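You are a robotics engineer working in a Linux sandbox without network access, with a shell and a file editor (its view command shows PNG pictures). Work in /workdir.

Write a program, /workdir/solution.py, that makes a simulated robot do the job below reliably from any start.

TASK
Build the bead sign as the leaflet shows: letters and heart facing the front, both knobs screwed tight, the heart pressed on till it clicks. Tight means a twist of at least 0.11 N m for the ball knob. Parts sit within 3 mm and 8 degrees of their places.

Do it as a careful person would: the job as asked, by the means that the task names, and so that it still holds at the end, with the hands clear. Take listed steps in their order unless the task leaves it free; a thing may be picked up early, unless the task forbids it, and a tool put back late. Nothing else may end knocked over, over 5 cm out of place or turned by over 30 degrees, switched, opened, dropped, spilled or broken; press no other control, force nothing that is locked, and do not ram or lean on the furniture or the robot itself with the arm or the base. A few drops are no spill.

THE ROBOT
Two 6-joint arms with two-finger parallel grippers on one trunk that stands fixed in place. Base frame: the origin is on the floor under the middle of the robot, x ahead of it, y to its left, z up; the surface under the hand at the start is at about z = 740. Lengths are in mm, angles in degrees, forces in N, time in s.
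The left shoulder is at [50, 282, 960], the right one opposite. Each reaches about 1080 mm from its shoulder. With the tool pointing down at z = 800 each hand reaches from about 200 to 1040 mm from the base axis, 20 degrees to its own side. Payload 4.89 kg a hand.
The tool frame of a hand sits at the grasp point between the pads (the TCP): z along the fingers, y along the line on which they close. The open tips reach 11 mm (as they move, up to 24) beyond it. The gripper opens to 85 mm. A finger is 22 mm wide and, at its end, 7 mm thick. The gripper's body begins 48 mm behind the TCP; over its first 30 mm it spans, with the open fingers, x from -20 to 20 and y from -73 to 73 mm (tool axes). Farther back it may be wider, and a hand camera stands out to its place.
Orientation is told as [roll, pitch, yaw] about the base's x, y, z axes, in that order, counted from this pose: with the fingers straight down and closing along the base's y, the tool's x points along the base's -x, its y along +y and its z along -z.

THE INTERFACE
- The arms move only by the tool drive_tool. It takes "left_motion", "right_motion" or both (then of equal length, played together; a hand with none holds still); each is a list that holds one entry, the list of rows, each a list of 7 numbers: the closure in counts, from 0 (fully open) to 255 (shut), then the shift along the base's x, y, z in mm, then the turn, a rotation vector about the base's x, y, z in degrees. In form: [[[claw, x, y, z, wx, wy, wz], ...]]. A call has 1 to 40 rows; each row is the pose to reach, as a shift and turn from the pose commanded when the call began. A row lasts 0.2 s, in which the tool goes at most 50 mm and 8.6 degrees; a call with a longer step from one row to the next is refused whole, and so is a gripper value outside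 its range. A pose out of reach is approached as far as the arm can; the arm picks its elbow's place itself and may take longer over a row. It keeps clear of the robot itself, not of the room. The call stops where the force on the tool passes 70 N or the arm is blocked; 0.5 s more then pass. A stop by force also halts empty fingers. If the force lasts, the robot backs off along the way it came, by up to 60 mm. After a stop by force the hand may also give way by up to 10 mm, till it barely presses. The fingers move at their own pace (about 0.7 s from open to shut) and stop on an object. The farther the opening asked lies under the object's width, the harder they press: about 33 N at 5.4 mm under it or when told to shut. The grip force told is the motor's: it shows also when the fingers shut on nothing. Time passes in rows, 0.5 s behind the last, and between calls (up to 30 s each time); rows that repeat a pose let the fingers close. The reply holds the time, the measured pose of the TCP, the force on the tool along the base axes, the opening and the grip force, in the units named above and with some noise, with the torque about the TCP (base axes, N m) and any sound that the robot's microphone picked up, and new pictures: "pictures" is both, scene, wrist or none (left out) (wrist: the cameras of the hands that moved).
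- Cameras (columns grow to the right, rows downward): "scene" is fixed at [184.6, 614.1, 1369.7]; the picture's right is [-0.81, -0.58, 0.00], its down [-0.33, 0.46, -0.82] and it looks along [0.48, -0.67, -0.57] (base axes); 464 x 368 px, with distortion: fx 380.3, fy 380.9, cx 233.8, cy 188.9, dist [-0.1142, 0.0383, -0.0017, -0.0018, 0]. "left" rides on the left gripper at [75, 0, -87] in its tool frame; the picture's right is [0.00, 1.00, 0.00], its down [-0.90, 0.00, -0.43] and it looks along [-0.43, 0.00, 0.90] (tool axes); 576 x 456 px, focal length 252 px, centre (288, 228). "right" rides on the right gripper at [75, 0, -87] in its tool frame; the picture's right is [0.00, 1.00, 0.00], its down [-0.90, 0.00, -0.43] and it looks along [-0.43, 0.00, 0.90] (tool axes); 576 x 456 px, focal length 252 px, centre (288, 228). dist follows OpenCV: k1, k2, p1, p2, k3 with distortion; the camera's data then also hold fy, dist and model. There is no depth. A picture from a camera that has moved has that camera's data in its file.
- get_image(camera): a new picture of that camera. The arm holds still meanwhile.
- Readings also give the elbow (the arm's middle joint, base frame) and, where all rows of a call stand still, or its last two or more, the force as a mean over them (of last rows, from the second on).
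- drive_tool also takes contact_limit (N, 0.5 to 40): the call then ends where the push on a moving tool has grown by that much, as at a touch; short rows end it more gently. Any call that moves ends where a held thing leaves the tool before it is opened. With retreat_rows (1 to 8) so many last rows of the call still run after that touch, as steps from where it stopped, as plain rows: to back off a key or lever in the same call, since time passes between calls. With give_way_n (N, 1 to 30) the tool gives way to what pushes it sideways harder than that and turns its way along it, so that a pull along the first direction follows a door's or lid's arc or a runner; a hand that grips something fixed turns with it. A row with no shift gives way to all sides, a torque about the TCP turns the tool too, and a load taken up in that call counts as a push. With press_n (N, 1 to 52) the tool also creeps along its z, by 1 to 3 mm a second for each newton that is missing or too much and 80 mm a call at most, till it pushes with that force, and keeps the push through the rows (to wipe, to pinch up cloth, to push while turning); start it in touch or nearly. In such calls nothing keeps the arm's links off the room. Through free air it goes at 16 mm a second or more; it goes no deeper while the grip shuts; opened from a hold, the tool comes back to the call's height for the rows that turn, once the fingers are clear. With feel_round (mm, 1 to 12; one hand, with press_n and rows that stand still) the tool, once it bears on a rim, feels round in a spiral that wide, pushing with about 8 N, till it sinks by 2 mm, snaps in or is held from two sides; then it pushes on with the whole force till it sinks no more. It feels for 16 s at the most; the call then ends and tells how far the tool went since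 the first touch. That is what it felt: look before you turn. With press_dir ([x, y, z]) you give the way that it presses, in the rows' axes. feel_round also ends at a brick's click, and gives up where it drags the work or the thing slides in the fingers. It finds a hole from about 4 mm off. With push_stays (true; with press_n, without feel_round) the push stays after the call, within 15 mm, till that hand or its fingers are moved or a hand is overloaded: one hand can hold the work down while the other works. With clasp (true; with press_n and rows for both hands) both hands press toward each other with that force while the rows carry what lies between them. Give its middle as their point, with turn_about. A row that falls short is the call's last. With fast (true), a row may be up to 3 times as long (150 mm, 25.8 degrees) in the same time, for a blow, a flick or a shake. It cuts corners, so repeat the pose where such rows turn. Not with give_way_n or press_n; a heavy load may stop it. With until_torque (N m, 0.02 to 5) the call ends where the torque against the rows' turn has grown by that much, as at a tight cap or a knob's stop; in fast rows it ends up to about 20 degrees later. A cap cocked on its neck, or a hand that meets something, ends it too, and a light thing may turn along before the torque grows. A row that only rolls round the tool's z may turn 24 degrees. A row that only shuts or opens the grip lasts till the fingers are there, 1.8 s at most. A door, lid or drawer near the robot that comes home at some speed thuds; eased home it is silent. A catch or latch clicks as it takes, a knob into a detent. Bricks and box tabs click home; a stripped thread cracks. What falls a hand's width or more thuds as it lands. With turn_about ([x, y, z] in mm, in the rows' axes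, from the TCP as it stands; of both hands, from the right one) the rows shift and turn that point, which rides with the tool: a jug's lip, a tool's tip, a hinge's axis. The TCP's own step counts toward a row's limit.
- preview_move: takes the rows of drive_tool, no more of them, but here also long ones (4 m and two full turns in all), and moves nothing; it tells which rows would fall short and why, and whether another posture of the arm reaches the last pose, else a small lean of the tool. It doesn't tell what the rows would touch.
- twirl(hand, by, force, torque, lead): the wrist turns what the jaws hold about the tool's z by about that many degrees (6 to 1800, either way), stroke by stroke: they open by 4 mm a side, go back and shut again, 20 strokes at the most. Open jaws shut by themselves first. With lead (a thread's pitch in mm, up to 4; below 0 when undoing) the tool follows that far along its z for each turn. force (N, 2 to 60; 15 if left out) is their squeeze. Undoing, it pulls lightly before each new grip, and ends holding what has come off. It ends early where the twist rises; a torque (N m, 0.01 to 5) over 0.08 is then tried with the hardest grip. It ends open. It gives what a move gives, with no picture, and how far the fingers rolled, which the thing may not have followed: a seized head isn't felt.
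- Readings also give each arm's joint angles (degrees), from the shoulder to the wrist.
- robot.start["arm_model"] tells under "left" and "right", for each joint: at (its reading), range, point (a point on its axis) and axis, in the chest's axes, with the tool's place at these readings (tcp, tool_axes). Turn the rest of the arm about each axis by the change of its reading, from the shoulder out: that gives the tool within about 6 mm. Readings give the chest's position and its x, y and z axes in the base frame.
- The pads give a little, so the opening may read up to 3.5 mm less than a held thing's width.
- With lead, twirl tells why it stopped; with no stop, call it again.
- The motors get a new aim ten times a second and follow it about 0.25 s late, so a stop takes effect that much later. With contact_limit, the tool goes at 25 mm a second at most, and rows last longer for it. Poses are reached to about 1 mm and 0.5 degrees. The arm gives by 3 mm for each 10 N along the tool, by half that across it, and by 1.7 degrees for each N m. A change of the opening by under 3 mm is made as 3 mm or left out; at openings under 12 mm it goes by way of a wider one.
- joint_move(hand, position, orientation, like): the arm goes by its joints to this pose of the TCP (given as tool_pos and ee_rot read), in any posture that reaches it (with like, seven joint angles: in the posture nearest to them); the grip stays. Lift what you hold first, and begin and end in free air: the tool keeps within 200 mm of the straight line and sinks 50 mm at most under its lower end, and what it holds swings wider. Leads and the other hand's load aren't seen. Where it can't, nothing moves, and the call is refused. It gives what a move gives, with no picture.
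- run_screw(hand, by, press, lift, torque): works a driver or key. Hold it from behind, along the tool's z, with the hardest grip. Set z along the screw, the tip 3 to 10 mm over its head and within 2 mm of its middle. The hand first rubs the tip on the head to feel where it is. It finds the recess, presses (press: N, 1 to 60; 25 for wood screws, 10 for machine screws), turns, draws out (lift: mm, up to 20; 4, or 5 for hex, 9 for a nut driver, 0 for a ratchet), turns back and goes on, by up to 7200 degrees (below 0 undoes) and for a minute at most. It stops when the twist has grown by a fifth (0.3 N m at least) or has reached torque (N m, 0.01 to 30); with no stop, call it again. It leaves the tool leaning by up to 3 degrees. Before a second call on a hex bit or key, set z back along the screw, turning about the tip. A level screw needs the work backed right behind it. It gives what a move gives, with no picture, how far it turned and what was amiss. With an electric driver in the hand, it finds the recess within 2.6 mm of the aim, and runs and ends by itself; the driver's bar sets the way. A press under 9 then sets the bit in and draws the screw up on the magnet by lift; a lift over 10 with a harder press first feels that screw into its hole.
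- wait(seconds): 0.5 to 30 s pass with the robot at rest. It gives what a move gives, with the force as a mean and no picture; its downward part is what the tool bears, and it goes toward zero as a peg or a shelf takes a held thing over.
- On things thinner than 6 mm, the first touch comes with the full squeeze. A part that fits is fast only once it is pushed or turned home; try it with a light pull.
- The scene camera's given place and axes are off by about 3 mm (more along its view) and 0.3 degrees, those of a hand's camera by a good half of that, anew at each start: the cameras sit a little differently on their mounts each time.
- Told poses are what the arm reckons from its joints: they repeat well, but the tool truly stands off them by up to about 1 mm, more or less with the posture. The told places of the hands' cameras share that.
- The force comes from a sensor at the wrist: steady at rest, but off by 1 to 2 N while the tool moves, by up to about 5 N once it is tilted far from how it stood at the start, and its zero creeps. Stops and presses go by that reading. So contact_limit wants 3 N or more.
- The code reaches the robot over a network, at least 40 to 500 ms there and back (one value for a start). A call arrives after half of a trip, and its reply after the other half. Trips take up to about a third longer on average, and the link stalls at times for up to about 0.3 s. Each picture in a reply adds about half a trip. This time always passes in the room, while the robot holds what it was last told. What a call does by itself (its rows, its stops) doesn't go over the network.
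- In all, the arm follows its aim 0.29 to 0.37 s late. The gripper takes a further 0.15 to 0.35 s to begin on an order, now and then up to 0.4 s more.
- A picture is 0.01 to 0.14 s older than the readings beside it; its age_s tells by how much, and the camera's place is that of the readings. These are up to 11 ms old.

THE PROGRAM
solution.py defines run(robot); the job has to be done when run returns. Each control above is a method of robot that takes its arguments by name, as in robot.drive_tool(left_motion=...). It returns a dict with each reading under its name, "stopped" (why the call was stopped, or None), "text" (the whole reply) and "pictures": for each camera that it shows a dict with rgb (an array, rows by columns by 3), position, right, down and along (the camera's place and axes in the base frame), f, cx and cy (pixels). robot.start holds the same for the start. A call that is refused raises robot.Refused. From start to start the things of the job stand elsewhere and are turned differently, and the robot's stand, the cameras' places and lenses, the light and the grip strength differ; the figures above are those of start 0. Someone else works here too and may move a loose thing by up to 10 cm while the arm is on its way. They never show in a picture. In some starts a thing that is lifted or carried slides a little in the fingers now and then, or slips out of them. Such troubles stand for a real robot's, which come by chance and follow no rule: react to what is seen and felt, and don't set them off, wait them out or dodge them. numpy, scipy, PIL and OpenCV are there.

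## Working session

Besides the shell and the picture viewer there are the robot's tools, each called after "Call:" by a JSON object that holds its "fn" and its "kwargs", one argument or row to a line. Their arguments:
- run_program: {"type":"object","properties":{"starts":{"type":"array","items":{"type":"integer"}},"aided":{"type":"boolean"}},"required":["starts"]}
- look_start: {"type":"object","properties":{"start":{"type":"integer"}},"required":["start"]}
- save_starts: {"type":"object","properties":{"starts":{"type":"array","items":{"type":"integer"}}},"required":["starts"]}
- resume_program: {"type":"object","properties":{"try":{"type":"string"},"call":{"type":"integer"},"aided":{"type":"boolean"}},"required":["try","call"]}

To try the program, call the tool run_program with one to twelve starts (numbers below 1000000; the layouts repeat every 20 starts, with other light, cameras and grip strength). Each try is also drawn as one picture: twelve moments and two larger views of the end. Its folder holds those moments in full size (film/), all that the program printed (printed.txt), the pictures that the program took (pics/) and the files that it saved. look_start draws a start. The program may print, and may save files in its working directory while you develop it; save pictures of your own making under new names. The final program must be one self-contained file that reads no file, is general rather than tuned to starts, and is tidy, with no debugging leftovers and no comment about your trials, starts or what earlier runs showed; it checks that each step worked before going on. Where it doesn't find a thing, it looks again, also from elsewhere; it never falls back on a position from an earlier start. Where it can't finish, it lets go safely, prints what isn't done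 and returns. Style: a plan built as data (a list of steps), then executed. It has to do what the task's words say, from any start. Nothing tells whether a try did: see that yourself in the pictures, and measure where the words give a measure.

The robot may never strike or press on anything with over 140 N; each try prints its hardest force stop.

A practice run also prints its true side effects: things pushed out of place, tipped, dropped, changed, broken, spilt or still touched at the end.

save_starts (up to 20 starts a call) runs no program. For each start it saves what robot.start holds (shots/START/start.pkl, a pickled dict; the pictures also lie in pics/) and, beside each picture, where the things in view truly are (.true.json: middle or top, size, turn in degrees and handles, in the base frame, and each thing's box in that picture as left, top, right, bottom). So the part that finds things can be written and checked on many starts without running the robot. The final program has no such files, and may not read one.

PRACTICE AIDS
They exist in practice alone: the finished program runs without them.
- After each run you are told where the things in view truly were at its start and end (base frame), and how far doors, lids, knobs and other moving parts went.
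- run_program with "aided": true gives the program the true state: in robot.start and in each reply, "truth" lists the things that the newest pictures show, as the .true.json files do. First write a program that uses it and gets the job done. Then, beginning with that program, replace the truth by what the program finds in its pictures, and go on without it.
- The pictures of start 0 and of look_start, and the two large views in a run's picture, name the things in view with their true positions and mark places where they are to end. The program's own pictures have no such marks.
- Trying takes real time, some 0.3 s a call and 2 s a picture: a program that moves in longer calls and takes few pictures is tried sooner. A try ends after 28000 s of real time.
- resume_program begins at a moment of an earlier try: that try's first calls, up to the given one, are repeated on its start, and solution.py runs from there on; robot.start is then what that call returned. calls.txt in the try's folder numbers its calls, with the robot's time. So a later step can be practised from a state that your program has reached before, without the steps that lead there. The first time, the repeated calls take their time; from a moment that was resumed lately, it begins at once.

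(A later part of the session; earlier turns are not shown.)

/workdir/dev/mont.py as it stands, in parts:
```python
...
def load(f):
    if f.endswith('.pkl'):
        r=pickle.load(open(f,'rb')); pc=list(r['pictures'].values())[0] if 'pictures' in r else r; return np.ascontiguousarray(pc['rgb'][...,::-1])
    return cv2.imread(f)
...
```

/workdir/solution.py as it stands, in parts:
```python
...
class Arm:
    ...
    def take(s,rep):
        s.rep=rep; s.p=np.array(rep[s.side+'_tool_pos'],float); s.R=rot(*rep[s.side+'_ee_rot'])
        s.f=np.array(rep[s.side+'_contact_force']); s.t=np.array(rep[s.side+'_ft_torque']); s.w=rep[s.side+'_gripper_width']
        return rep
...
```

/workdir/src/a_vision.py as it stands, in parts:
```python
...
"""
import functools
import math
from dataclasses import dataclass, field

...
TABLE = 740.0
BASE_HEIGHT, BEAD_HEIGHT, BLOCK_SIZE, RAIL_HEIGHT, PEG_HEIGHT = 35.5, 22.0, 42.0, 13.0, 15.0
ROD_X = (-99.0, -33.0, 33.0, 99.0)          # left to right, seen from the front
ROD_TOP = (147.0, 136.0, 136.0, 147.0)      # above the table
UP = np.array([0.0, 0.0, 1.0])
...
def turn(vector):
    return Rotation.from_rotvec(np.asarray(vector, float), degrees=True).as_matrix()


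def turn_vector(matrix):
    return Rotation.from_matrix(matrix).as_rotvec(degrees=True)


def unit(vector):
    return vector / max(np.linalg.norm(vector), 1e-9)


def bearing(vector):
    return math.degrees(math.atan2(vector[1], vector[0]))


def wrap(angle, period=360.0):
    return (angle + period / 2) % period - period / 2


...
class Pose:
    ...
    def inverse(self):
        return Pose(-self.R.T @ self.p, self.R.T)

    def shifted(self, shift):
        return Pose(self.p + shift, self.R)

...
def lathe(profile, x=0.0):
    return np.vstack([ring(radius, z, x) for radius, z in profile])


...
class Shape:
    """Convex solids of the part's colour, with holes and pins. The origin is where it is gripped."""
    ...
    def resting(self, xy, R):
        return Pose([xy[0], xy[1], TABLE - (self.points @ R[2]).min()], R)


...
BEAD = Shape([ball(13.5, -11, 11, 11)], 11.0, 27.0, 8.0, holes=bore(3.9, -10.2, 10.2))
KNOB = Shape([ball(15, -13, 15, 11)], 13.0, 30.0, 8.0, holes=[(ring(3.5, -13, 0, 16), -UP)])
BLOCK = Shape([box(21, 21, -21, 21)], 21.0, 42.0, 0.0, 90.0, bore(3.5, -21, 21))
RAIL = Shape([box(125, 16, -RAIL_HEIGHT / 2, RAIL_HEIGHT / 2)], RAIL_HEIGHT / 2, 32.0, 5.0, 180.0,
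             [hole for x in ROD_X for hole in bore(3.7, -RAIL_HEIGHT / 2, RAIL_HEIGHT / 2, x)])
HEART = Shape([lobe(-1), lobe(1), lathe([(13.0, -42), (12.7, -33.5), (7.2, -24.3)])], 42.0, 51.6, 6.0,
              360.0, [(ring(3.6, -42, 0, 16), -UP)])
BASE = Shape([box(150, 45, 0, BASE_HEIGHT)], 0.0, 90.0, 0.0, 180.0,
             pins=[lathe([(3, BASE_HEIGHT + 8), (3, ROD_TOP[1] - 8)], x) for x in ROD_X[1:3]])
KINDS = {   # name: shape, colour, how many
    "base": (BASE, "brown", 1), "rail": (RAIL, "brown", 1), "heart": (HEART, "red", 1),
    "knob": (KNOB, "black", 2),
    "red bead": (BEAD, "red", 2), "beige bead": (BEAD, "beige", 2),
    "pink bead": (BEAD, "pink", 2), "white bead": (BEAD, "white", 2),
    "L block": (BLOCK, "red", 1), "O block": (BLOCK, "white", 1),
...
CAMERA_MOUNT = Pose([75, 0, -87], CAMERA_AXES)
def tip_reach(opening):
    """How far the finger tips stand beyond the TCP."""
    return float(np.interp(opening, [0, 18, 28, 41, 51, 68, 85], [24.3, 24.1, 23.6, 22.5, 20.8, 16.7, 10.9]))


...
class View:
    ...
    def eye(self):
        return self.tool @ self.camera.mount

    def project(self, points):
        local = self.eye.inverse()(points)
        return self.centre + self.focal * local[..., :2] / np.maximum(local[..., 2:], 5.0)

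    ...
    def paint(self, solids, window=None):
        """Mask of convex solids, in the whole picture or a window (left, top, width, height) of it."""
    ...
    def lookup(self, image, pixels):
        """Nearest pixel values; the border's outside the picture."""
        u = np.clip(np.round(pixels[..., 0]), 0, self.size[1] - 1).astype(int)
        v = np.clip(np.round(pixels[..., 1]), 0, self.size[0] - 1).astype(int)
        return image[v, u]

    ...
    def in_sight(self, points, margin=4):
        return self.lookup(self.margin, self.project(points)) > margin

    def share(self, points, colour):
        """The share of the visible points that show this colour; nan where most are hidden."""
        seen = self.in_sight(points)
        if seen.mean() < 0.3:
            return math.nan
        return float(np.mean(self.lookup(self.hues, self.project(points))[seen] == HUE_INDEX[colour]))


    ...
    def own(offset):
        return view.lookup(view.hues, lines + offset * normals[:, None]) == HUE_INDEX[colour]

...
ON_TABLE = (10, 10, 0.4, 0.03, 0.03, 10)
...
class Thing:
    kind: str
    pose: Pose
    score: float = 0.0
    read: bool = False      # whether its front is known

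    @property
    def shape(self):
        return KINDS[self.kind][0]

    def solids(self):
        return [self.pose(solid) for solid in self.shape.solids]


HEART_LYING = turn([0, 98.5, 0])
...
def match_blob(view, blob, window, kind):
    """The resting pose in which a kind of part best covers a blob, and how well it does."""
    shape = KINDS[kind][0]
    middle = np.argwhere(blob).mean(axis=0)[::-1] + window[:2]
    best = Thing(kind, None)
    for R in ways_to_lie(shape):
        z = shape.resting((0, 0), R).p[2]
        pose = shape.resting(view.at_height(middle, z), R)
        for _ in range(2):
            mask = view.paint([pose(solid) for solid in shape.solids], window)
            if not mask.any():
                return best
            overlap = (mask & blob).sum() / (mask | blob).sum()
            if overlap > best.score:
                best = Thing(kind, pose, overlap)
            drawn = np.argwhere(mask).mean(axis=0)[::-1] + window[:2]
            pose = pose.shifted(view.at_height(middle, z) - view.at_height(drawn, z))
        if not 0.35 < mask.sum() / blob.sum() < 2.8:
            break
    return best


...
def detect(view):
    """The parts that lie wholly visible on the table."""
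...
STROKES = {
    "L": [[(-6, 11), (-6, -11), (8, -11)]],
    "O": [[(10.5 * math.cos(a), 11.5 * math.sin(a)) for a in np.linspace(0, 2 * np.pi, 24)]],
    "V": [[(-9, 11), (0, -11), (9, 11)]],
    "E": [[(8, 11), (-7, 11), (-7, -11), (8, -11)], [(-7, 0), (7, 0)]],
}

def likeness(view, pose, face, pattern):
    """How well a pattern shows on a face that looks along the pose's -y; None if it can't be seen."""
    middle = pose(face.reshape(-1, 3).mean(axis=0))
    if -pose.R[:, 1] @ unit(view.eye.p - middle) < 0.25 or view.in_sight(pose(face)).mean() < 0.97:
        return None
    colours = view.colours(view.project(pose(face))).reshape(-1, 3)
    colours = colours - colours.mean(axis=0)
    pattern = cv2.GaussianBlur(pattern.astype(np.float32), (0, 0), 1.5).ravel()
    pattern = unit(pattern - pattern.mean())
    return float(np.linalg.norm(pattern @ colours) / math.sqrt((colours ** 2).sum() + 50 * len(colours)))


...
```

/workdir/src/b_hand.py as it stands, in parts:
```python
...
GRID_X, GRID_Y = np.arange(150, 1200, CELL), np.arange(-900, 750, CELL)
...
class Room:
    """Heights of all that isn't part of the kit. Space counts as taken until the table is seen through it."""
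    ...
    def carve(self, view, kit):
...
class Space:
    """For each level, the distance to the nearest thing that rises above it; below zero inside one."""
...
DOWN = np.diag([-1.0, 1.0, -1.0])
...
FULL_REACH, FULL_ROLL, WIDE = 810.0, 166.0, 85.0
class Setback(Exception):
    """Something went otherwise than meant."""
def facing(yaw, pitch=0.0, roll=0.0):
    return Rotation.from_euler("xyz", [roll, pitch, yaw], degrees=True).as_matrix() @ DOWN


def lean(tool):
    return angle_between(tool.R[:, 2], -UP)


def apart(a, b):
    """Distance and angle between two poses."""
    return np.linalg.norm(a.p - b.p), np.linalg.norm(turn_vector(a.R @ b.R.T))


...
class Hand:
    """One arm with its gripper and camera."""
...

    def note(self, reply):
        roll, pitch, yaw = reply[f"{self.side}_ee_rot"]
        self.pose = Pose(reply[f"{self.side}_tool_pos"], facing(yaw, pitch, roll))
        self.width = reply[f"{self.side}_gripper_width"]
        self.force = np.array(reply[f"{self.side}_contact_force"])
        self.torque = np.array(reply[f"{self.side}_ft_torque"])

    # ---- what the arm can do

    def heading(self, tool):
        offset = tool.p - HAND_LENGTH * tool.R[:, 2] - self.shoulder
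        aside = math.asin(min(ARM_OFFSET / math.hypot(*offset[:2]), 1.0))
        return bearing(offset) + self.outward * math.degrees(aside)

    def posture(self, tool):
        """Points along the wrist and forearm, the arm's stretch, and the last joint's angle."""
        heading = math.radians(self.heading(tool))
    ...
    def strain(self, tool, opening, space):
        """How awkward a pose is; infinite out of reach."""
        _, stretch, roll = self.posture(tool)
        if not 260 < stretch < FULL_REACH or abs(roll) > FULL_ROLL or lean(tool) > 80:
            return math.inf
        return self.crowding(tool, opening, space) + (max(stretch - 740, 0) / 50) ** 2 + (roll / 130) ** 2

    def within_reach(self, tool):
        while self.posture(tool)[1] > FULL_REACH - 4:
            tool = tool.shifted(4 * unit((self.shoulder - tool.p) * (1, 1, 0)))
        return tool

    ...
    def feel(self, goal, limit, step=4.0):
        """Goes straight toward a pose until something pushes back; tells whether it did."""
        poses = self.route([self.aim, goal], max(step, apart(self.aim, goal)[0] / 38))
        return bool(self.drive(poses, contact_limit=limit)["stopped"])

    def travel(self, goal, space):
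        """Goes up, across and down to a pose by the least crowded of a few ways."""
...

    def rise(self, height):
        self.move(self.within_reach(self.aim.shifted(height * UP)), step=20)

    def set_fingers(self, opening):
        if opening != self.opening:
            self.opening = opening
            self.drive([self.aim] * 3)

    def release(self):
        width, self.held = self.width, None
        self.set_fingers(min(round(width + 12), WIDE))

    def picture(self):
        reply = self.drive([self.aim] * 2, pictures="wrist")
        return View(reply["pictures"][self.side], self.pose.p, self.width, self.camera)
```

```bash
cd /workdir; python3 - <<'E'
s=open('/workdir/src/a_vision.py').read()
s=s.replace("21.0, 42.0, 0.0, 90.0,","21.0, 42.0, -3.0, 90.0,")
s=s.replace("""    read: bool = False      # whether its front is known
""","""    view: View = None       # the latest picture that showed it
    read: bool = False      # whether its front is known
    blank: set = field(default_factory=set)     # its sides that are known to be plain
""")
s=s.replace("best = Thing(kind, pose, overlap)","best = Thing(kind, pose, overlap, view)")
i=s.index("def likeness(")
s=s[:i]+'''def likeness(view, points, pattern):
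    """How well a pattern shows at the points of a face."""
    colours = view.colours(view.project(points)[None])[0]
    colours = colours - colours.mean(axis=0)
    pattern = unit(pattern - pattern.mean())
    return float(np.linalg.norm(pattern @ colours) / math.sqrt((colours ** 2).sum() + 50 * len(colours)))


def face_grid(half_width, y, z0, z1):
    x, z = np.meshgrid(np.arange(-half_width, half_width + 1), np.arange(z0, z1 + 1))
    return np.dstack([x, np.full(x.shape, y), z]).astype(float)


@functools.cache
def front_face(kind):
    """Points on the front of the base or of a block, and the hearts or the letter there."""
    if kind == "base":
        face = face_grid(125, -45, 8, 28)
        pattern = (np.abs(face[..., 0]) < 110) & (np.hypot(wrap(face[..., 0], 33), face[..., 2] - 18) < 8)
    else:
        face = face_grid(17, -21, -17, 17)
        pattern = np.zeros(face.shape[:2], np.uint8)
        for stroke in STROKES[kind[0]]:
            cv2.polylines(pattern, [np.round(np.array(stroke) + 17).astype(np.int32)], False, 1, 4)
    return face.reshape(-1, 3), cv2.GaussianBlur(pattern.astype(np.float32), (0, 0), 1.5).ravel()


def open_sides(thing):
    """The poses that the thing may have as long as its front isn't known."""
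    return {yaw: Pose(thing.pose.p, thing.pose.R @ turn([0, 0, yaw]))
            for yaw in range(0, 360, int(thing.shape.period)) if yaw not in thing.blank}


def read_front(view, thing, screens):
    """Turns a block's or the base's pose so that its letter or its hearts face -y, once that can be told."""
    face, pattern = front_face(thing.kind)
    hidden = cv2.dilate(view.paint(screens), np.ones((5, 5)))
    for yaw, pose in open_sides(thing).items():
        points = pose(face)
        ray = view.eye.p - points.mean(axis=0)
        squareness = -pose.R[:, 1] @ unit(ray)
        seen = view.in_sight(points) & (view.lookup(hidden, view.project(points)) == 0)
        if squareness < 0.25 or seen.mean() < (0.5 if thing.shape is BASE else 0.95):
            continue
        score = likeness(view, points[seen], pattern[seen])
        if score > 0.48:
            thing.pose, thing.read = pose, True
            return
        if score < 0.25 and squareness / np.linalg.norm(ray) > 1 / 1300:
            thing.blank.add(yaw)
    if not open_sides(thing):
        thing.blank.clear()
'''
s=s.replace('''BASE = Shape(''','''RODS = [lathe([(3, BASE_HEIGHT), (3, top)], x) for x, top in zip(ROD_X, ROD_TOP)]
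BASE = Shape(''')
open('/workdir/src/a_vision.py','w').write(s)
E
cat > src/c_job.py <<'E'


# ---------------------------------------------------------------- choosing grasps

STANDOFF = Pose([0, 0, -60])


@dataclass
class Move:
    """A way to carry a part: it is taken at pick and held at grip (tool frame) on its way to goal."""
    cost: float = math.inf
    hand: Hand = None
    pick: Pose = None
    grip: Pose = None
    goal: Pose = None


def alike(thing):
    """All poses that mean the same for a part."""
    spins = {BEAD: range(0, 360, 15), KNOB: range(0, 360, 15), RAIL: (0, 180), HEART: (0, 180)}
    flips = (0, 180) if thing.shape is BEAD else (0,)
    return [Pose(thing.pose.p, thing.pose.R @ turn([0, flip, 0]) @ turn([0, 0, spin]))
            for flip in flips for spin in spins.get(thing.shape, (0,))]


def grasps(shape, pose, axes, pitches):
    """Tool poses with the fingers closing along those of the part's axes that are level."""
    for closing in (sign * pose.R[:, axis] for axis in axes for sign in (1, -1)):
        if abs(closing[2]) > 0.1:
            continue
        for pitch in pitches:
            R = facing(bearing(closing) - 90, pitch)
            aside = np.clip(-10 * R[2, 0], -5, 5)     # toward the pads' lower corner
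            depth = (pose.p[2] - TABLE - 2.5 - (11 - abs(aside)) * abs(R[2, 0])) / -R[2, 2]
            yield Pose(pose.p - R @ (aside, 0, tip_reach(shape.width) - min(shape.bite, depth)), R)


def approach_opening(shape):
    return round(shape.width + 16)


# ---------------------------------------------------------------- what stands where

SURVEY = [("right", 540, -260), ("right", 760, -260), ("right", 760, -60), ("right", 580, -40),
          ("left", 560, 200), ("left", 740, 200)]
SURVEY_HEIGHT = 1060


class Bench:
    """The two hands and what they have seen."""

    def __init__(self, robot):
        self.robot = robot
        self.hands = {side: Hand(robot, side) for side in ("left", "right")}
        self.room = Room()
        self.base = None
        self.loose = []     # parts on the table
        self.built = []     # parts on the base, posed in its frame

    def mounted(self):
        return [self.base.pose(solid) for thing in self.built for solid in thing.solids()]

    def solids(self, without=None):
        solids = [solid for thing in self.loose if thing is not without for solid in thing.solids()]
        if self.base and self.base is not without:
            solids += self.base.solids() + [self.base.pose(rod) for rod in RODS] + self.mounted()
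        return solids

    def space(self, without=None):
        return Space(self.room, self.solids(without))

    def send_home(self, hand):
        if apart(hand.aim, hand.home)[0] > 20:
            hand.overfly(hand.home)

    def make_way_for(self, hand):
        for other in self.hands.values():
            if other is not hand:
                self.send_home(other)

    def bring(self, hand, tool):
        self.make_way_for(hand)
        hand.travel(tool, self.space())

    # ---- looking

    def look(self, hand):
        """Takes a picture and brings the list of loose parts up to date."""
        view = hand.picture()
        hidden = view.paint(self.mounted() + hand.load())
        for new in detect(view):
            if new.shape is BASE:
                self.base = self.base or new
            elif not view.lookup(hidden, view.project(new.pose.p)):
                self.enter(new)
        for thing in list(self.loose):
            if thing.view is not view and not view.lookup(hidden, view.project(thing.pose.p)):
                self.recheck(thing, view)
        for thing in self.loose + [self.base]:
            if thing and thing.shape in (BLOCK, BASE) and not thing.read and (thing.view is view or thing is self.base):
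                read_front(view, thing, self.screens(thing, view))
        return view

    def screens(self, thing, view):
        """The solids that are nearer to the camera than a thing."""
        def distance(points):
            return np.linalg.norm(points - view.eye.p, axis=1).min()

        limit = np.linalg.norm(thing.pose.p - view.eye.p)
        return [solid for solid in self.solids(thing) if distance(solid) < limit]

    def enter(self, new):
        same = [thing for thing in self.loose if thing.kind == new.kind]
        for old in same:
            if np.linalg.norm(old.pose.p - new.pose.p) < 14:
                if new.shape is BLOCK:
                    new.pose = min(open_sides(new).values(), key=lambda pose: apart(pose, old.pose)[1])
                old.pose, old.score, old.view = new.pose, new.score, new.view
                return
        self.loose.append(new)
        missing = KINDS[new.kind][2] - sum(thing.kind == new.kind for thing in self.built)
        if len(same) >= missing:
            self.loose.remove(min(same + [new], key=lambda thing: (thing.view is new.view, thing.score)))

    def recheck(self, thing, view):
        """For a part that wasn't made out where it is believed to be."""
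        core = thing.pose(0.5 * thing.shape.points)
        if view.share(core, "table") > 0.6:
            self.loose.remove(thing)
        elif view.share(core, KINDS[thing.kind][1]) > 0.6:
            pose, agreeing = fit([view], thing.kind, thing.pose, ON_TABLE, screens=self.screens(thing, view))
            if agreeing > 0.55:
                thing.pose, thing.view = pose, view

    def sweep(self, enough, yaws):
        """Looks over the table from above until it has seen enough."""
        for yaw, (side, x, y) in itertools.product(yaws, SURVEY):
            if enough():
                return
            hand = self.hands[side]
            self.make_way_for(hand)
            hand.set_fingers(WIDE)
            hand.overfly(hand.within_reach(Pose([x, y, SURVEY_HEIGHT], facing(yaw, 10))))
            view = self.look(hand)
            self.room.carve(view, self.solids())

    def survey(self):
        self.sweep(lambda: False, (0,))
        self.sweep(lambda: self.base, (60, -60))
        if not self.base:
            raise Setback("the base is not to be seen")

    def calibrate(self, side):
        """Learns how a hand's camera sits on its mount, from views all round the base."""
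        hand, views = self.hands[side], []
        self.make_way_for(hand)
        centre = hand.within_reach(Pose([*self.base.pose.p[:2], 1040], facing(0)))
        for yaw, z in ((-135, 1040), (-90, 965), (-30, 1040), (30, 965), (90, 1040), (135, 965)):
            self.bring(hand, Pose([*centre.p[:2], z], facing(hand.heading(centre) + yaw)))
            views.append(self.look(hand))
        pose, agreeing = fit(views, "base", self.base.pose, ON_TABLE, (8, 5, 3, 2, 2, 2), calibrate=True)
        if agreeing < 0.6:
            hand.camera.mount, self.base = CAMERA_MOUNT, None
            self.survey()
            raise Setback("the pictures of the base disagree")
        self.base.pose = pose

    def read(self, thing):
        """Looks at one more side of the base or of a block, the one that is easiest to see."""
        space, looks = self.space(), []
        face = front_face(thing.kind)[0].mean(axis=0)
        for pose, hand, askew, pitch, height in itertools.product(
                open_sides(thing).values(), self.hands.values(), (0, -30, 30), (-25, -10), (120, 180)):
            tool = Pose(pose(face) + height * UP, facing(bearing(pose.R[:, 1]) + askew, pitch))
            cost = hand.strain(tool, hand.opening, space) + abs(askew) / 30 + pitch / 10 + height / 100
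            looks.append((cost + hand.effort(tool) + 3 * self.chance.random(), hand, tool))
        _, hand, tool = min(looks, key=lambda look: look[0])
        self.bring(hand, tool)
        self.look(hand)

    chance = np.random.default_rng(0)

    def read_base(self):
        for _ in range(6):
            if self.base.read:
                return
            self.read(self.base)
        raise Setback("the hearts on the base are not to be seen")

    def find(self, kind):
        def candidates():
            return [thing for thing in self.loose if thing.kind == kind]

        self.sweep(candidates, (0, 60, -60))
        if not candidates():
            raise Setback(f"no {kind} is to be seen")
        return min(candidates(), key=lambda thing: np.linalg.norm(thing.pose.p - self.base.pose.p))

    # ---- fetching

    def best_move(self, thing, goals, around, at_goal, headroom, steepest, axes=(1,)):
        """The least awkward way to take a part to one of the goals, each of which has a cost of its own."""
        best, opening = Move(), approach_opening(thing.shape)
        pitches = range(-50, 51, 10) if steepest > 10 else (0,)
        for hand, pose in itertools.product(self.hands.values(), alike(thing)):
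            for pick in grasps(thing.shape, pose, axes, pitches):
                grip, cost = pick.inverse() @ pose, None
                for goal, extra in goals:
                    place = goal @ grip.inverse()
                    if lean(place) > steepest or abs(place.R[2, 1]) > 0.1:
                        continue
                    if cost is None:
                        cost = hand.effort(pick) + lean(pick) / 15 + (lean(pick) / 30) ** 2 + max(
                            hand.strain(tool, opening, around) for tool in (pick, pick @ STANDOFF))
                    if cost + extra < best.cost:
                        total = cost + extra + (lean(place) / 45) ** 2 + max(
                            hand.strain(tool, opening, at_goal) for tool in (place, place.shifted(headroom * UP)))
                        if total < best.cost:
                            best = Move(total, hand, pick, grip, goal)
        return best

    def free_spot(self, space):
        """The place on the table, in easy reach of both hands, that is farthest from everything."""
        x, y = np.meshgrid(GRID_X, GRID_Y, indexing="ij")
        room = np.minimum(space.distance[0], 90) + np.minimum(space.distance[4], 150) / 3
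        room -= np.hypot(x - 520, y) / 10 + 1e3 * ((x < 440) | (x > 720) | (np.abs(y) > 300))
        spot = np.unravel_index(room.argmax(), room.shape)
        return x[spot], y[spot]

    def choose(self, thing, step):
        """The move that takes a part to its seat, or else to a place where it is better to take."""
        seat, around, bare = self.base.pose @ step.seat, self.space(thing), Space(self.room)

        def direct(part):
            return self.best_move(part, [(seat, 0)], around, bare, step.hover, 75 if part.shape is HEART else 5)

        move = direct(thing)
        if move.cost < 8:
            return move, True
        spot, goals = self.free_spot(around), []
        for yaw in range(0, 360, 45):
            R = turn([0, 0, yaw]) @ (HEART_LYING if thing.shape is HEART else np.eye(3))
            goal = thing.shape.resting(spot, R)
            goals.append((goal, 3 + direct(Thing(thing.kind, goal)).cost))
        detour = self.best_move(thing, goals, around, around, 60, 55, (0, 1) if thing.shape is BLOCK else (1,))
        if math.isinf(min(move.cost, detour.cost)):
            raise Setback(f"the {thing.kind} is out of reach")
        return (move, True) if move.cost <= detour.cost else (detour, False)

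    def grasp(self, thing, move):
        hand = move.hand
        hand.move(move.pick @ STANDOFF)
        if hand.feel(move.pick, 7) and apart(hand.pose, move.pick)[0] > 2.5:
            hand.rise(60)
            raise Setback(f"the fingers met something on their way to the {thing.kind}")
        hand.set_fingers(0)
        if not -5 < hand.width - thing.shape.width < 2:
            hand.release()
            hand.rise(60)
            raise Setback(f"the fingers missed the {thing.kind}")
        self.loose.remove(thing)
        hand.held = Thing(thing.kind, move.grip, read=True)
        hand.rise(55)

    def put_down(self, hand, goal):
        tool = goal @ hand.held.pose.inverse()
        self.bring(hand, tool.shifted(55 * UP))
        hand.feel(tool.shifted(-3 * UP), 3, 2)
        self.loose.append(Thing(hand.held.kind, goal, read=hand.held.read))
        hand.release()
        hand.move(hand.aim @ STANDOFF)

    def fetch(self, step):
        """Picks up a part for a step, from a fresh close look, and returns the hand that holds it."""
        view = None
        for _ in range(20):
            thing = self.find(step.kind)
            if thing.shape is BLOCK and not thing.read:
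                self.read(thing)
                continue
            move, direct = self.choose(thing, step)
            hand, above = move.hand, move.pick @ STANDOFF
            distance, angle = apart(hand.aim, above)
            if view is None or thing.view is not view or distance > 15 or angle > 16:
                hand.set_fingers(approach_opening(thing.shape))
                self.bring(hand, above)
                view = self.look(hand)
                if thing.view is not view and thing in self.loose:
                    self.loose.remove(thing)
                continue
            self.grasp(thing, move)
            if direct:
                return hand
            self.put_down(hand, move.goal)
        raise Setback(f"the {step.kind} could not be picked up")

    # ---- mounting

    def sight_base(self, hand, view):
        """Fits the base anew; returns its pose as this picture has it."""
        pose, agreeing = fit([view], "base", self.base.pose, (10, 10, 1, 0.15, 0.15, 5),
                             screens=self.mounted() + hand.load())
        if agreeing < 0.5:
            raise Setback("the base is not where it was")
        self.base.pose = BASE.resting(pose.p, turn([0, 0, pose.yaw]))
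        return pose

    def sight_load(self, hand, view):
        held = hand.held
        pose, agreeing = fit([view], held.kind, view.tool @ held.pose, (3, 1, 1.5, 0.5, 1, 0.3), axes=view.tool.R)
        if agreeing < 0.5:
            raise Setback(f"the {held.kind} sits askew in the fingers")
        held.pose = view.tool.inverse() @ pose

    def line_up(self, hand, step):
        """Measures the base and the held part in one picture; returns the tool's pose at the seat."""
        tool = self.base.pose @ step.seat @ hand.held.pose.inverse()
        aside = 45 * tool.R[:, 1] * -np.sign(tool.R[0, 1]) if hand.held.shape is RAIL else 0
        self.bring(hand, tool.shifted(step.hover * UP + aside))
        view = hand.picture()
        self.sight_load(hand, view)
        seat = self.sight_base(hand, view) @ step.seat
        seat = Pose(seat(step.entry * UP) - step.entry * UP, (self.base.pose @ step.seat).R)
        return seat @ hand.held.pose.inverse()

    def engage(self, hand, tool, entry, depth):
        """Lowers the held part over the tip that it meets at the height entry; returns the tool's corrected pose."""
        for radius, angle in [(0, 0)] + [(r, a + 20 * r) for r in (1.2, 2.4) for a in range(0, 360, 60)]:
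            trial = tool.shifted(turn([0, 0, angle]) @ (radius, 0, 0))
            hand.move(trial.shifted((entry + 5) * UP))
            if not hand.feel(trial.shifted((entry - depth) * UP), 4, 1.5):
                return trial
            if hand.pose.p[2] < trial.p[2] + entry - 4:
                return trial
        hand.rise(20)
        raise Setback(f"the {hand.held.kind} would not go on")

    def check_seated(self, hand, step):
        view = self.look(hand)
        seat = self.sight_base(hand, view) @ step.seat
        pose, agreeing = fit([view], step.kind, seat, (1, 1, 5, 0.3, 0.3, 5))
        if agreeing < 0.4 or apart(pose, seat)[0] > 5:
            raise Setback(f"the {step.kind} is not in its place")
        self.built.append(Thing(step.kind, step.seat))

    def thread(self, step):
        hand = self.fetch(step)
        tool = self.engage(hand, self.line_up(hand, step), step.entry, 8)
        palm_clear = TABLE + step.tip - 43 - tool.p[2]
        hand.feel(tool.shifted(max(palm_clear, -1) * UP), 6)
        hand.release()
        hand.move(tool.shifted(step.hover * UP))
        self.check_seated(hand, step)

    def screw_on(self, step):
        hand = self.fetch(step)
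        tool = self.line_up(hand, step)
        raise NotImplementedError

    def press_on(self, step):
        raise NotImplementedError

    def clear_hands(self):
        for hand in self.hands.values():
            self.send_home(hand)


# ---------------------------------------------------------------- the plan

@dataclass
class Seat:
    """A part's place on the base: its underside at (x, 0, z), on a rod or peg that ends at tip."""
    kind: str
    x: float
    z: float
    tip: float
    yaw: float = 0.0

    @property
    def seat(self):
        return Pose([self.x, 0, self.z + KINDS[self.kind][0].foot], turn([0, 0, self.yaw]))

    @property
    def entry(self):
        """How far above its seat the part meets the tip."""
        return self.tip - self.z

    @property
    def hover(self):
        return max(ROD_TOP) + 25 - self.z


def row(kinds, z):
    return [(Bench.thread, Seat(kind, x, z, tip)) for kind, x, tip in zip(kinds, ROD_X, ROD_TOP)]


RAIL_LEVEL = BASE_HEIGHT + 2 * BEAD_HEIGHT + BLOCK_SIZE
TOP_LEVEL = RAIL_LEVEL + RAIL_HEIGHT

PLAN = [
    (Bench.survey,),
    (Bench.calibrate, "left"),
    (Bench.calibrate, "right"),
    (Bench.read_base,),
    *row(("red bead", "beige bead", "beige bead", "red bead"), BASE_HEIGHT),
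    *row(("L block", "O block", "V block", "E block"), BASE_HEIGHT + BEAD_HEIGHT),
    *row(("pink bead", "white bead", "white bead", "pink bead"), BASE_HEIGHT + BEAD_HEIGHT + BLOCK_SIZE),
    (Bench.thread, Seat("rail", 0, RAIL_LEVEL, ROD_TOP[0])),
    (Bench.screw_on, Seat("knob", ROD_X[0], TOP_LEVEL, ROD_TOP[0])),
    (Bench.screw_on, Seat("knob", ROD_X[3], TOP_LEVEL, ROD_TOP[3])),
    (Bench.press_on, Seat("heart", 0, TOP_LEVEL, TOP_LEVEL + PEG_HEIGHT, 90)),
    (Bench.clear_hands,),
]


def run(robot):
    bench = Bench(robot)
    for action, *arguments in PLAN:
        action(bench, *arguments)
E
python3 - <<'E'
s=open('/workdir/src/a_vision.py').read()
s=s.replace("import functools\n","import functools\nimport itertools\n")
open('/workdir/src/a_vision.py','w').write(s)
s=open('/workdir/src/b_hand.py').read()
s=s.replace('''    def within_reach(''','''    def effort(self, tool):
        """A small cost for being far from a pose."""
        distance, angle = apart(self.aim, tool)
        return distance / 1000 + min(angle, 60) / 150

    def within_reach(''')
s=s.replace('''    def rise(self''','''    def overfly(self, goal):
        """Goes straight up to the height of a pose that is above everything, then across."""
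        self.rise(max(goal.p[2] - self.aim.p[2], 0), goal)

    def rise(self''')
s=s.replace('''    def rise(self, height):
        self.move(self.within_reach(self.aim.shifted(height * UP)), step=20)''','''    def rise(self, height, *onward):
        self.move(self.within_reach(self.aim.shifted(height * UP)), *onward)''')
s=s.replace('''    # ---- what the arm can do
''','''    def load(self):
        return [self.pose(solid) for solid in self.held.solids()] if self.held else []

    # ---- what the arm can do
''')
open('/workdir/src/b_hand.py','w').write(s)
E
cat > dev/hooks.py <<'E'

# ================= DEV HOOKS (not in the final build)
import pickle as _pk, time as _tm, traceback as _tb, sys as _sys, os as _os
np.set_printoptions(precision=1, suppress=True, linewidth=200)
_LOG = open('log.txt', 'w'); _S = dict(calls=0, n=0, truth={}, clock=0, t0=_tm.process_time())
def L(*a):
    print(*a, file=_LOG, flush=True)
def _ps(p):
    e = Rotation.from_matrix(p.R).as_euler('xyz', degrees=True); return f'{p.p} r{e}'
def _ts(p):
    e = Rotation.from_matrix(p.R @ DOWN).as_euler('xyz', degrees=True); return f'{p.p} r{e}'
class _Proxy:
    def __init__(s, r): s._r = r; s.start = r.start; s.Refused = r.Refused
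    def __getattr__(s, name):
        def call(**kw):
            _S['calls'] += 1
            rep = getattr(s._r, name)(**kw); _S['clock'] = rep.get('clock', _S['clock']); _S['rep'] = rep
            side = kw.get('hand') or ('left' if 'left_motion' in kw else 'right')
            opts = {k: v for k, v in kw.items() if 'motion' not in k}
            rows = kw.get(side + '_motion', [[]])[0]
            extra = [l for l in rep['text'].split('\n') if l and not l.startswith(('clock', 'left_', 'right_', 'chest', 'left joints', 'right joints'))]
            if side + '_tool_pos' in rep:
                L(f"   #{_S['calls']} t{_S['clock']:.0f} {name[:5]} {side[0]} n{len(rows)} {opts or ''} p{np.array(rep[side+'_tool_pos'])} r{np.array(rep[side+'_ee_rot'])} F{np.array(rep[side+'_contact_force'])} Tz{rep[side+'_ft_torque'][2]:.3f} w{rep[side+'_gripper_width']}", ' | '.join(extra)[:400])
            if rep.get('truth'): _S['tr'] = rep['truth']
            return rep
        return call
_pic = Hand.picture
def _picture(self):
    v = _pic(self); _S['n'] += 1; v.n = _S['n']; rep = _S['rep']
    _pk.dump(dict(pic={k: x for k, x in rep['pictures'][self.side].items()}, tcp=self.pose.p, w=self.width, side=self.side, mount=(self.camera.mount.p, self.camera.mount.R), hue=self.camera.table_hue, truth=rep.get('truth')), open(f'v{v.n:03d}.pkl', 'wb'))
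    L(f'   view {v.n}')
    return v
Hand.picture = _picture
_fit = fit; _FITS = []
def fit(views, kind, pose, slack, *a, **kw):
    out, ag = _fit(views, kind, pose, slack, *a, **kw)
    who = _sys._getframe(1).f_code.co_name
    if who not in ('detect', 'match_blob'):
        ax = kw.get('axes'); ax = np.eye(3) if ax is None else ax
        L(f'   fit[{who}] {kind} v{getattr(views[-1],"n",0)} ag {ag:.2f} d{np.round((out.p-pose.p)@ax,2).tolist()} w{np.round(turn_vector(out.R@pose.R.T)@ax,2).tolist()} -> {_ps(out)}')
        _FITS.append((getattr(views[-1], 'n', 0), kind, out.p, out.R, who)); _pk.dump(_FITS, open('fits.pkl', 'wb'))
        if kw.get('calibrate'):
            d = CAMERA_MOUNT.inverse() @ views[0].camera.mount; L('   mount', np.round(d.p, 2).tolist(), np.round(turn_vector(d.R), 2).tolist())
    return out, ag
_lk = likeness
def likeness(view, points, pattern):
    s = _lk(view, points, pattern); f = _sys._getframe(1).f_locals
    if s > 0.2: L(f"   like {f['thing'].kind} {f.get('yaw')} sq{f.get('squareness',0):.2f} {s:.2f}")
    return s
def _wrap(name, show=None):
    f = getattr(Bench, name)
    def g(self, *a, **k):
        r = f(self, *a, **k)
        L(' ', name, show(self, a, r) if show else '')
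        return r
    g.__name__ = name; setattr(Bench, name, g)
_wrap('choose', lambda b, a, r: f'{a[0].kind} {_ps(a[0].pose)} cost {r[0].cost:.1f} {r[0].hand.side} pick {_ts(r[0].pick)} direct {r[1]}')
_wrap('line_up', lambda b, a, r: f'{_ts(r)} held {_ps(a[0].held.pose)}')
_wrap('look', lambda b, a, r: ' '.join(f"{t.kind.replace(' bead','').replace(' block','')}{'+' if t.read else ''}" for t in b.loose if t.view is r) + f' /{len(b.loose)}')
_si = Setback.__init__
def _sinit(self, *a):
    _si(self, *a); L('!! SETBACK', *a); _S.setdefault('setbacks', []).append(f"#{_S['calls']} {a[0][:70]}")
Setback.__init__ = _sinit
def _dump(b):
    P = lambda p: (p.p, p.R); T = lambda t: t and (t.kind, P(t.pose), t.score, t.read)
    return dict(hands={s: (P(h.camera.mount), h.camera.table_hue, h.opening, P(h.aim), T(h.held)) for s, h in b.hands.items()}, room=b.room.height.astype('f2'), base=T(b.base), loose=[T(t) for t in b.loose], built=[T(t) for t in b.built])
def _restore(b, d):
    T = lambda t: t and Thing(t[0], Pose(*t[1]), t[2], read=t[3])
    for s, (m, hue, op, aim, held) in d['hands'].items():
        h = b.hands[s]; h.camera.mount = Pose(*m); h.camera.table_hue = hue; h.opening = op; h.aim = Pose(*aim); h.held = T(held)
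    b.room.height = d['room'].astype(float); b.base = T(d['base']); b.loose = [T(t) for t in d['loose']]; b.built = [T(t) for t in d['built']]
def _step(i, action):
    def g(b, *a):
        _pk.dump(_dump(b), open(f"state_{i:02d}_{_S['calls']}.pkl", 'wb'))
        L(f"== step {i} {action.__name__} {a} call {_S['calls']} t{_S['clock']:.0f}")
        return action(b, *a)
    g.__name__ = action.__name__; g.__doc__ = action.__doc__
    return g
_run = run
def run(robot):
    global PLAN
    PLAN = [(_step(i, s[0]), *s[1:]) for i, s in enumerate(PLAN)][_FIRST:_LAST]
    if _STATE:
        import base64, zlib
        init = Bench.__init__
        def init2(self, r):
            init(self, r); _restore(self, _pk.loads(zlib.decompress(base64.b64decode(_STATE))))
        Bench.__init__ = init2; _S['calls'] = _CALL
    try:
        _run(_Proxy(robot))
    except Exception:
        L(_tb.format_exc()); print(_tb.format_exc()[-500:])
    print('calls', _S['calls'], 'clock', _S['clock'], 'cpu', round(_tm.process_time() - _S['t0']), 'setbacks', _S.get('setbacks'))
E
cat > dev/build.py <<'E'
"""build.py final | build.py [last=N] [run=DIR step=I] [extra=file]"""
import sys,glob,base64,zlib
a=dict(x.split('=') for x in sys.argv[1:] if '=' in x)
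s=''.join(open(f).read() for f in sorted(glob.glob('/workdir/src/?_*.py')))
if 'final' not in sys.argv:
    first,state,call=0,None,0
    if 'run' in a:
        first=int(a['step']); f=sorted(glob.glob(f"/workdir/runs/{a['run']}/state_{first:02d}_*.pkl"),key=lambda f:int(f[:-4].split('_')[-1]))[0]
        call=int(f[:-4].split('_')[-1]); state=base64.b64encode(zlib.compress(open(f,'rb').read())).decode(); print('resume',a['run'],'at call',call)
    if 'extra' in a: s+=open(a['extra']).read()
    s+=f"\n_FIRST,_LAST,_STATE,_CALL={first},{a.get('last')},{state!r},{call}\n"+open('/workdir/dev/hooks.py').read()
else:
    open('/workdir/solution.py','w').write(s)
open('/workdir/solution.py','w').write(s); open('/workdir/dev/sol.py','w').write(''.join(open(f).read() for f in sorted(glob.glob('/workdir/src/?_*.py'))))
compile(s,'solution.py','exec'); print('ok',s.count('\n'))
E
python3 dev/build.py last=6
```

```text
ok 1300
```

Call:
{"fn": "run_program", "kwargs": {
  "starts": [0],
  "aided": true
}}

```text
start 0: the program ran to its end; ended at 219 s after 81 calls; force stops 0; side effects: none; picture: runs/008_start0/film.png
truly, at the start (base frame, mm): sign base middle [659.0, -60.0, 814.0], turned -90.0 degrees; red sign bead middle [572.0, -257.0, 751.0], turned -72.0 degrees; beige sign bead middle [644.0, -390.0, 751.0], turned -125.0 degrees; beige sign bead middle [766.0, -271.0, 751.0], turned -108.0 degrees; red sign bead middle [568.0, -182.0, 751.0], turned -107.0 degrees; pink sign bead middle [488.0, -371.0, 751.0], turned -81.0 degrees; white sign bead middle [645.0, -248.0, 751.0], turned -95.0 degrees; white sign bead middle [683.0, -332.0, 751.0], turned -73.0 degrees; pink sign bead middle [575.0, -316.0, 751.0], turned -127.0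 degrees; red letter block middle [512.0, 55.0, 761.0], turned 169.0 degrees; white letter block middle [782.0, -72.0, 761.0], turned 121.0 degrees; pink letter block middle [528.0, 236.0, 761.0], turned 140.0 degrees; grey letter block middle [831.0, 256.0, 761.0], turned -133.0 degrees; top rail middle [517.0, -175.0, 754.0], turned 88.0 degrees; ball knob middle [771.0, -192.0, 754.0], turned -107.0 degrees; ball knob middle [803.0, -330.0, 754.0], turned -159.0 degrees
truly, at the end (base frame, mm): sign base middle [659.0, -60.0, 814.0], turned -90.0 degrees; red sign bead middle [572.0, -257.0, 751.0], turned -72.0 degrees; beige sign bead middle [659.0, -27.0, 789.0], turned -7.0 degrees; red sign bead middle [660.0, 39.0, 789.0], turned 162.0 degrees; white sign bead middle [645.0, -248.0, 751.0], turned -95.0 degrees; white sign bead middle [683.0, -332.0, 751.0], turned -73.0 degrees; pink sign bead middle [575.0, -316.0, 751.0], turned -127.0 degrees; red letter block middle [512.0, 55.0, 761.0], turned 169.0 degrees; white letter block middle [782.0, -72.0, 761.0], turned 121.0 degrees; pink letter block middle [528.0, 236.0, 761.0], turned 140.0 degrees; grey letter block middle [831.0, 256.0, 761.0], turned -133.0 degrees; top rail middle [517.0, -175.0, 754.0], turned 88.0 degrees; ball knob middle [771.0, -192.0, 754.0], turned -107.0 degrees; heart topper middle [765.0, 174.0, 750.0], turned -15.0 degrees; leaflet middle [967.0, -13.0, 873.0], turned -86.0 degrees; pink silk rose middle [591.0, 535.0, 760.0], turned -27.0 degrees
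calls 81 clock 218.8 cpu 22 setbacks None
```

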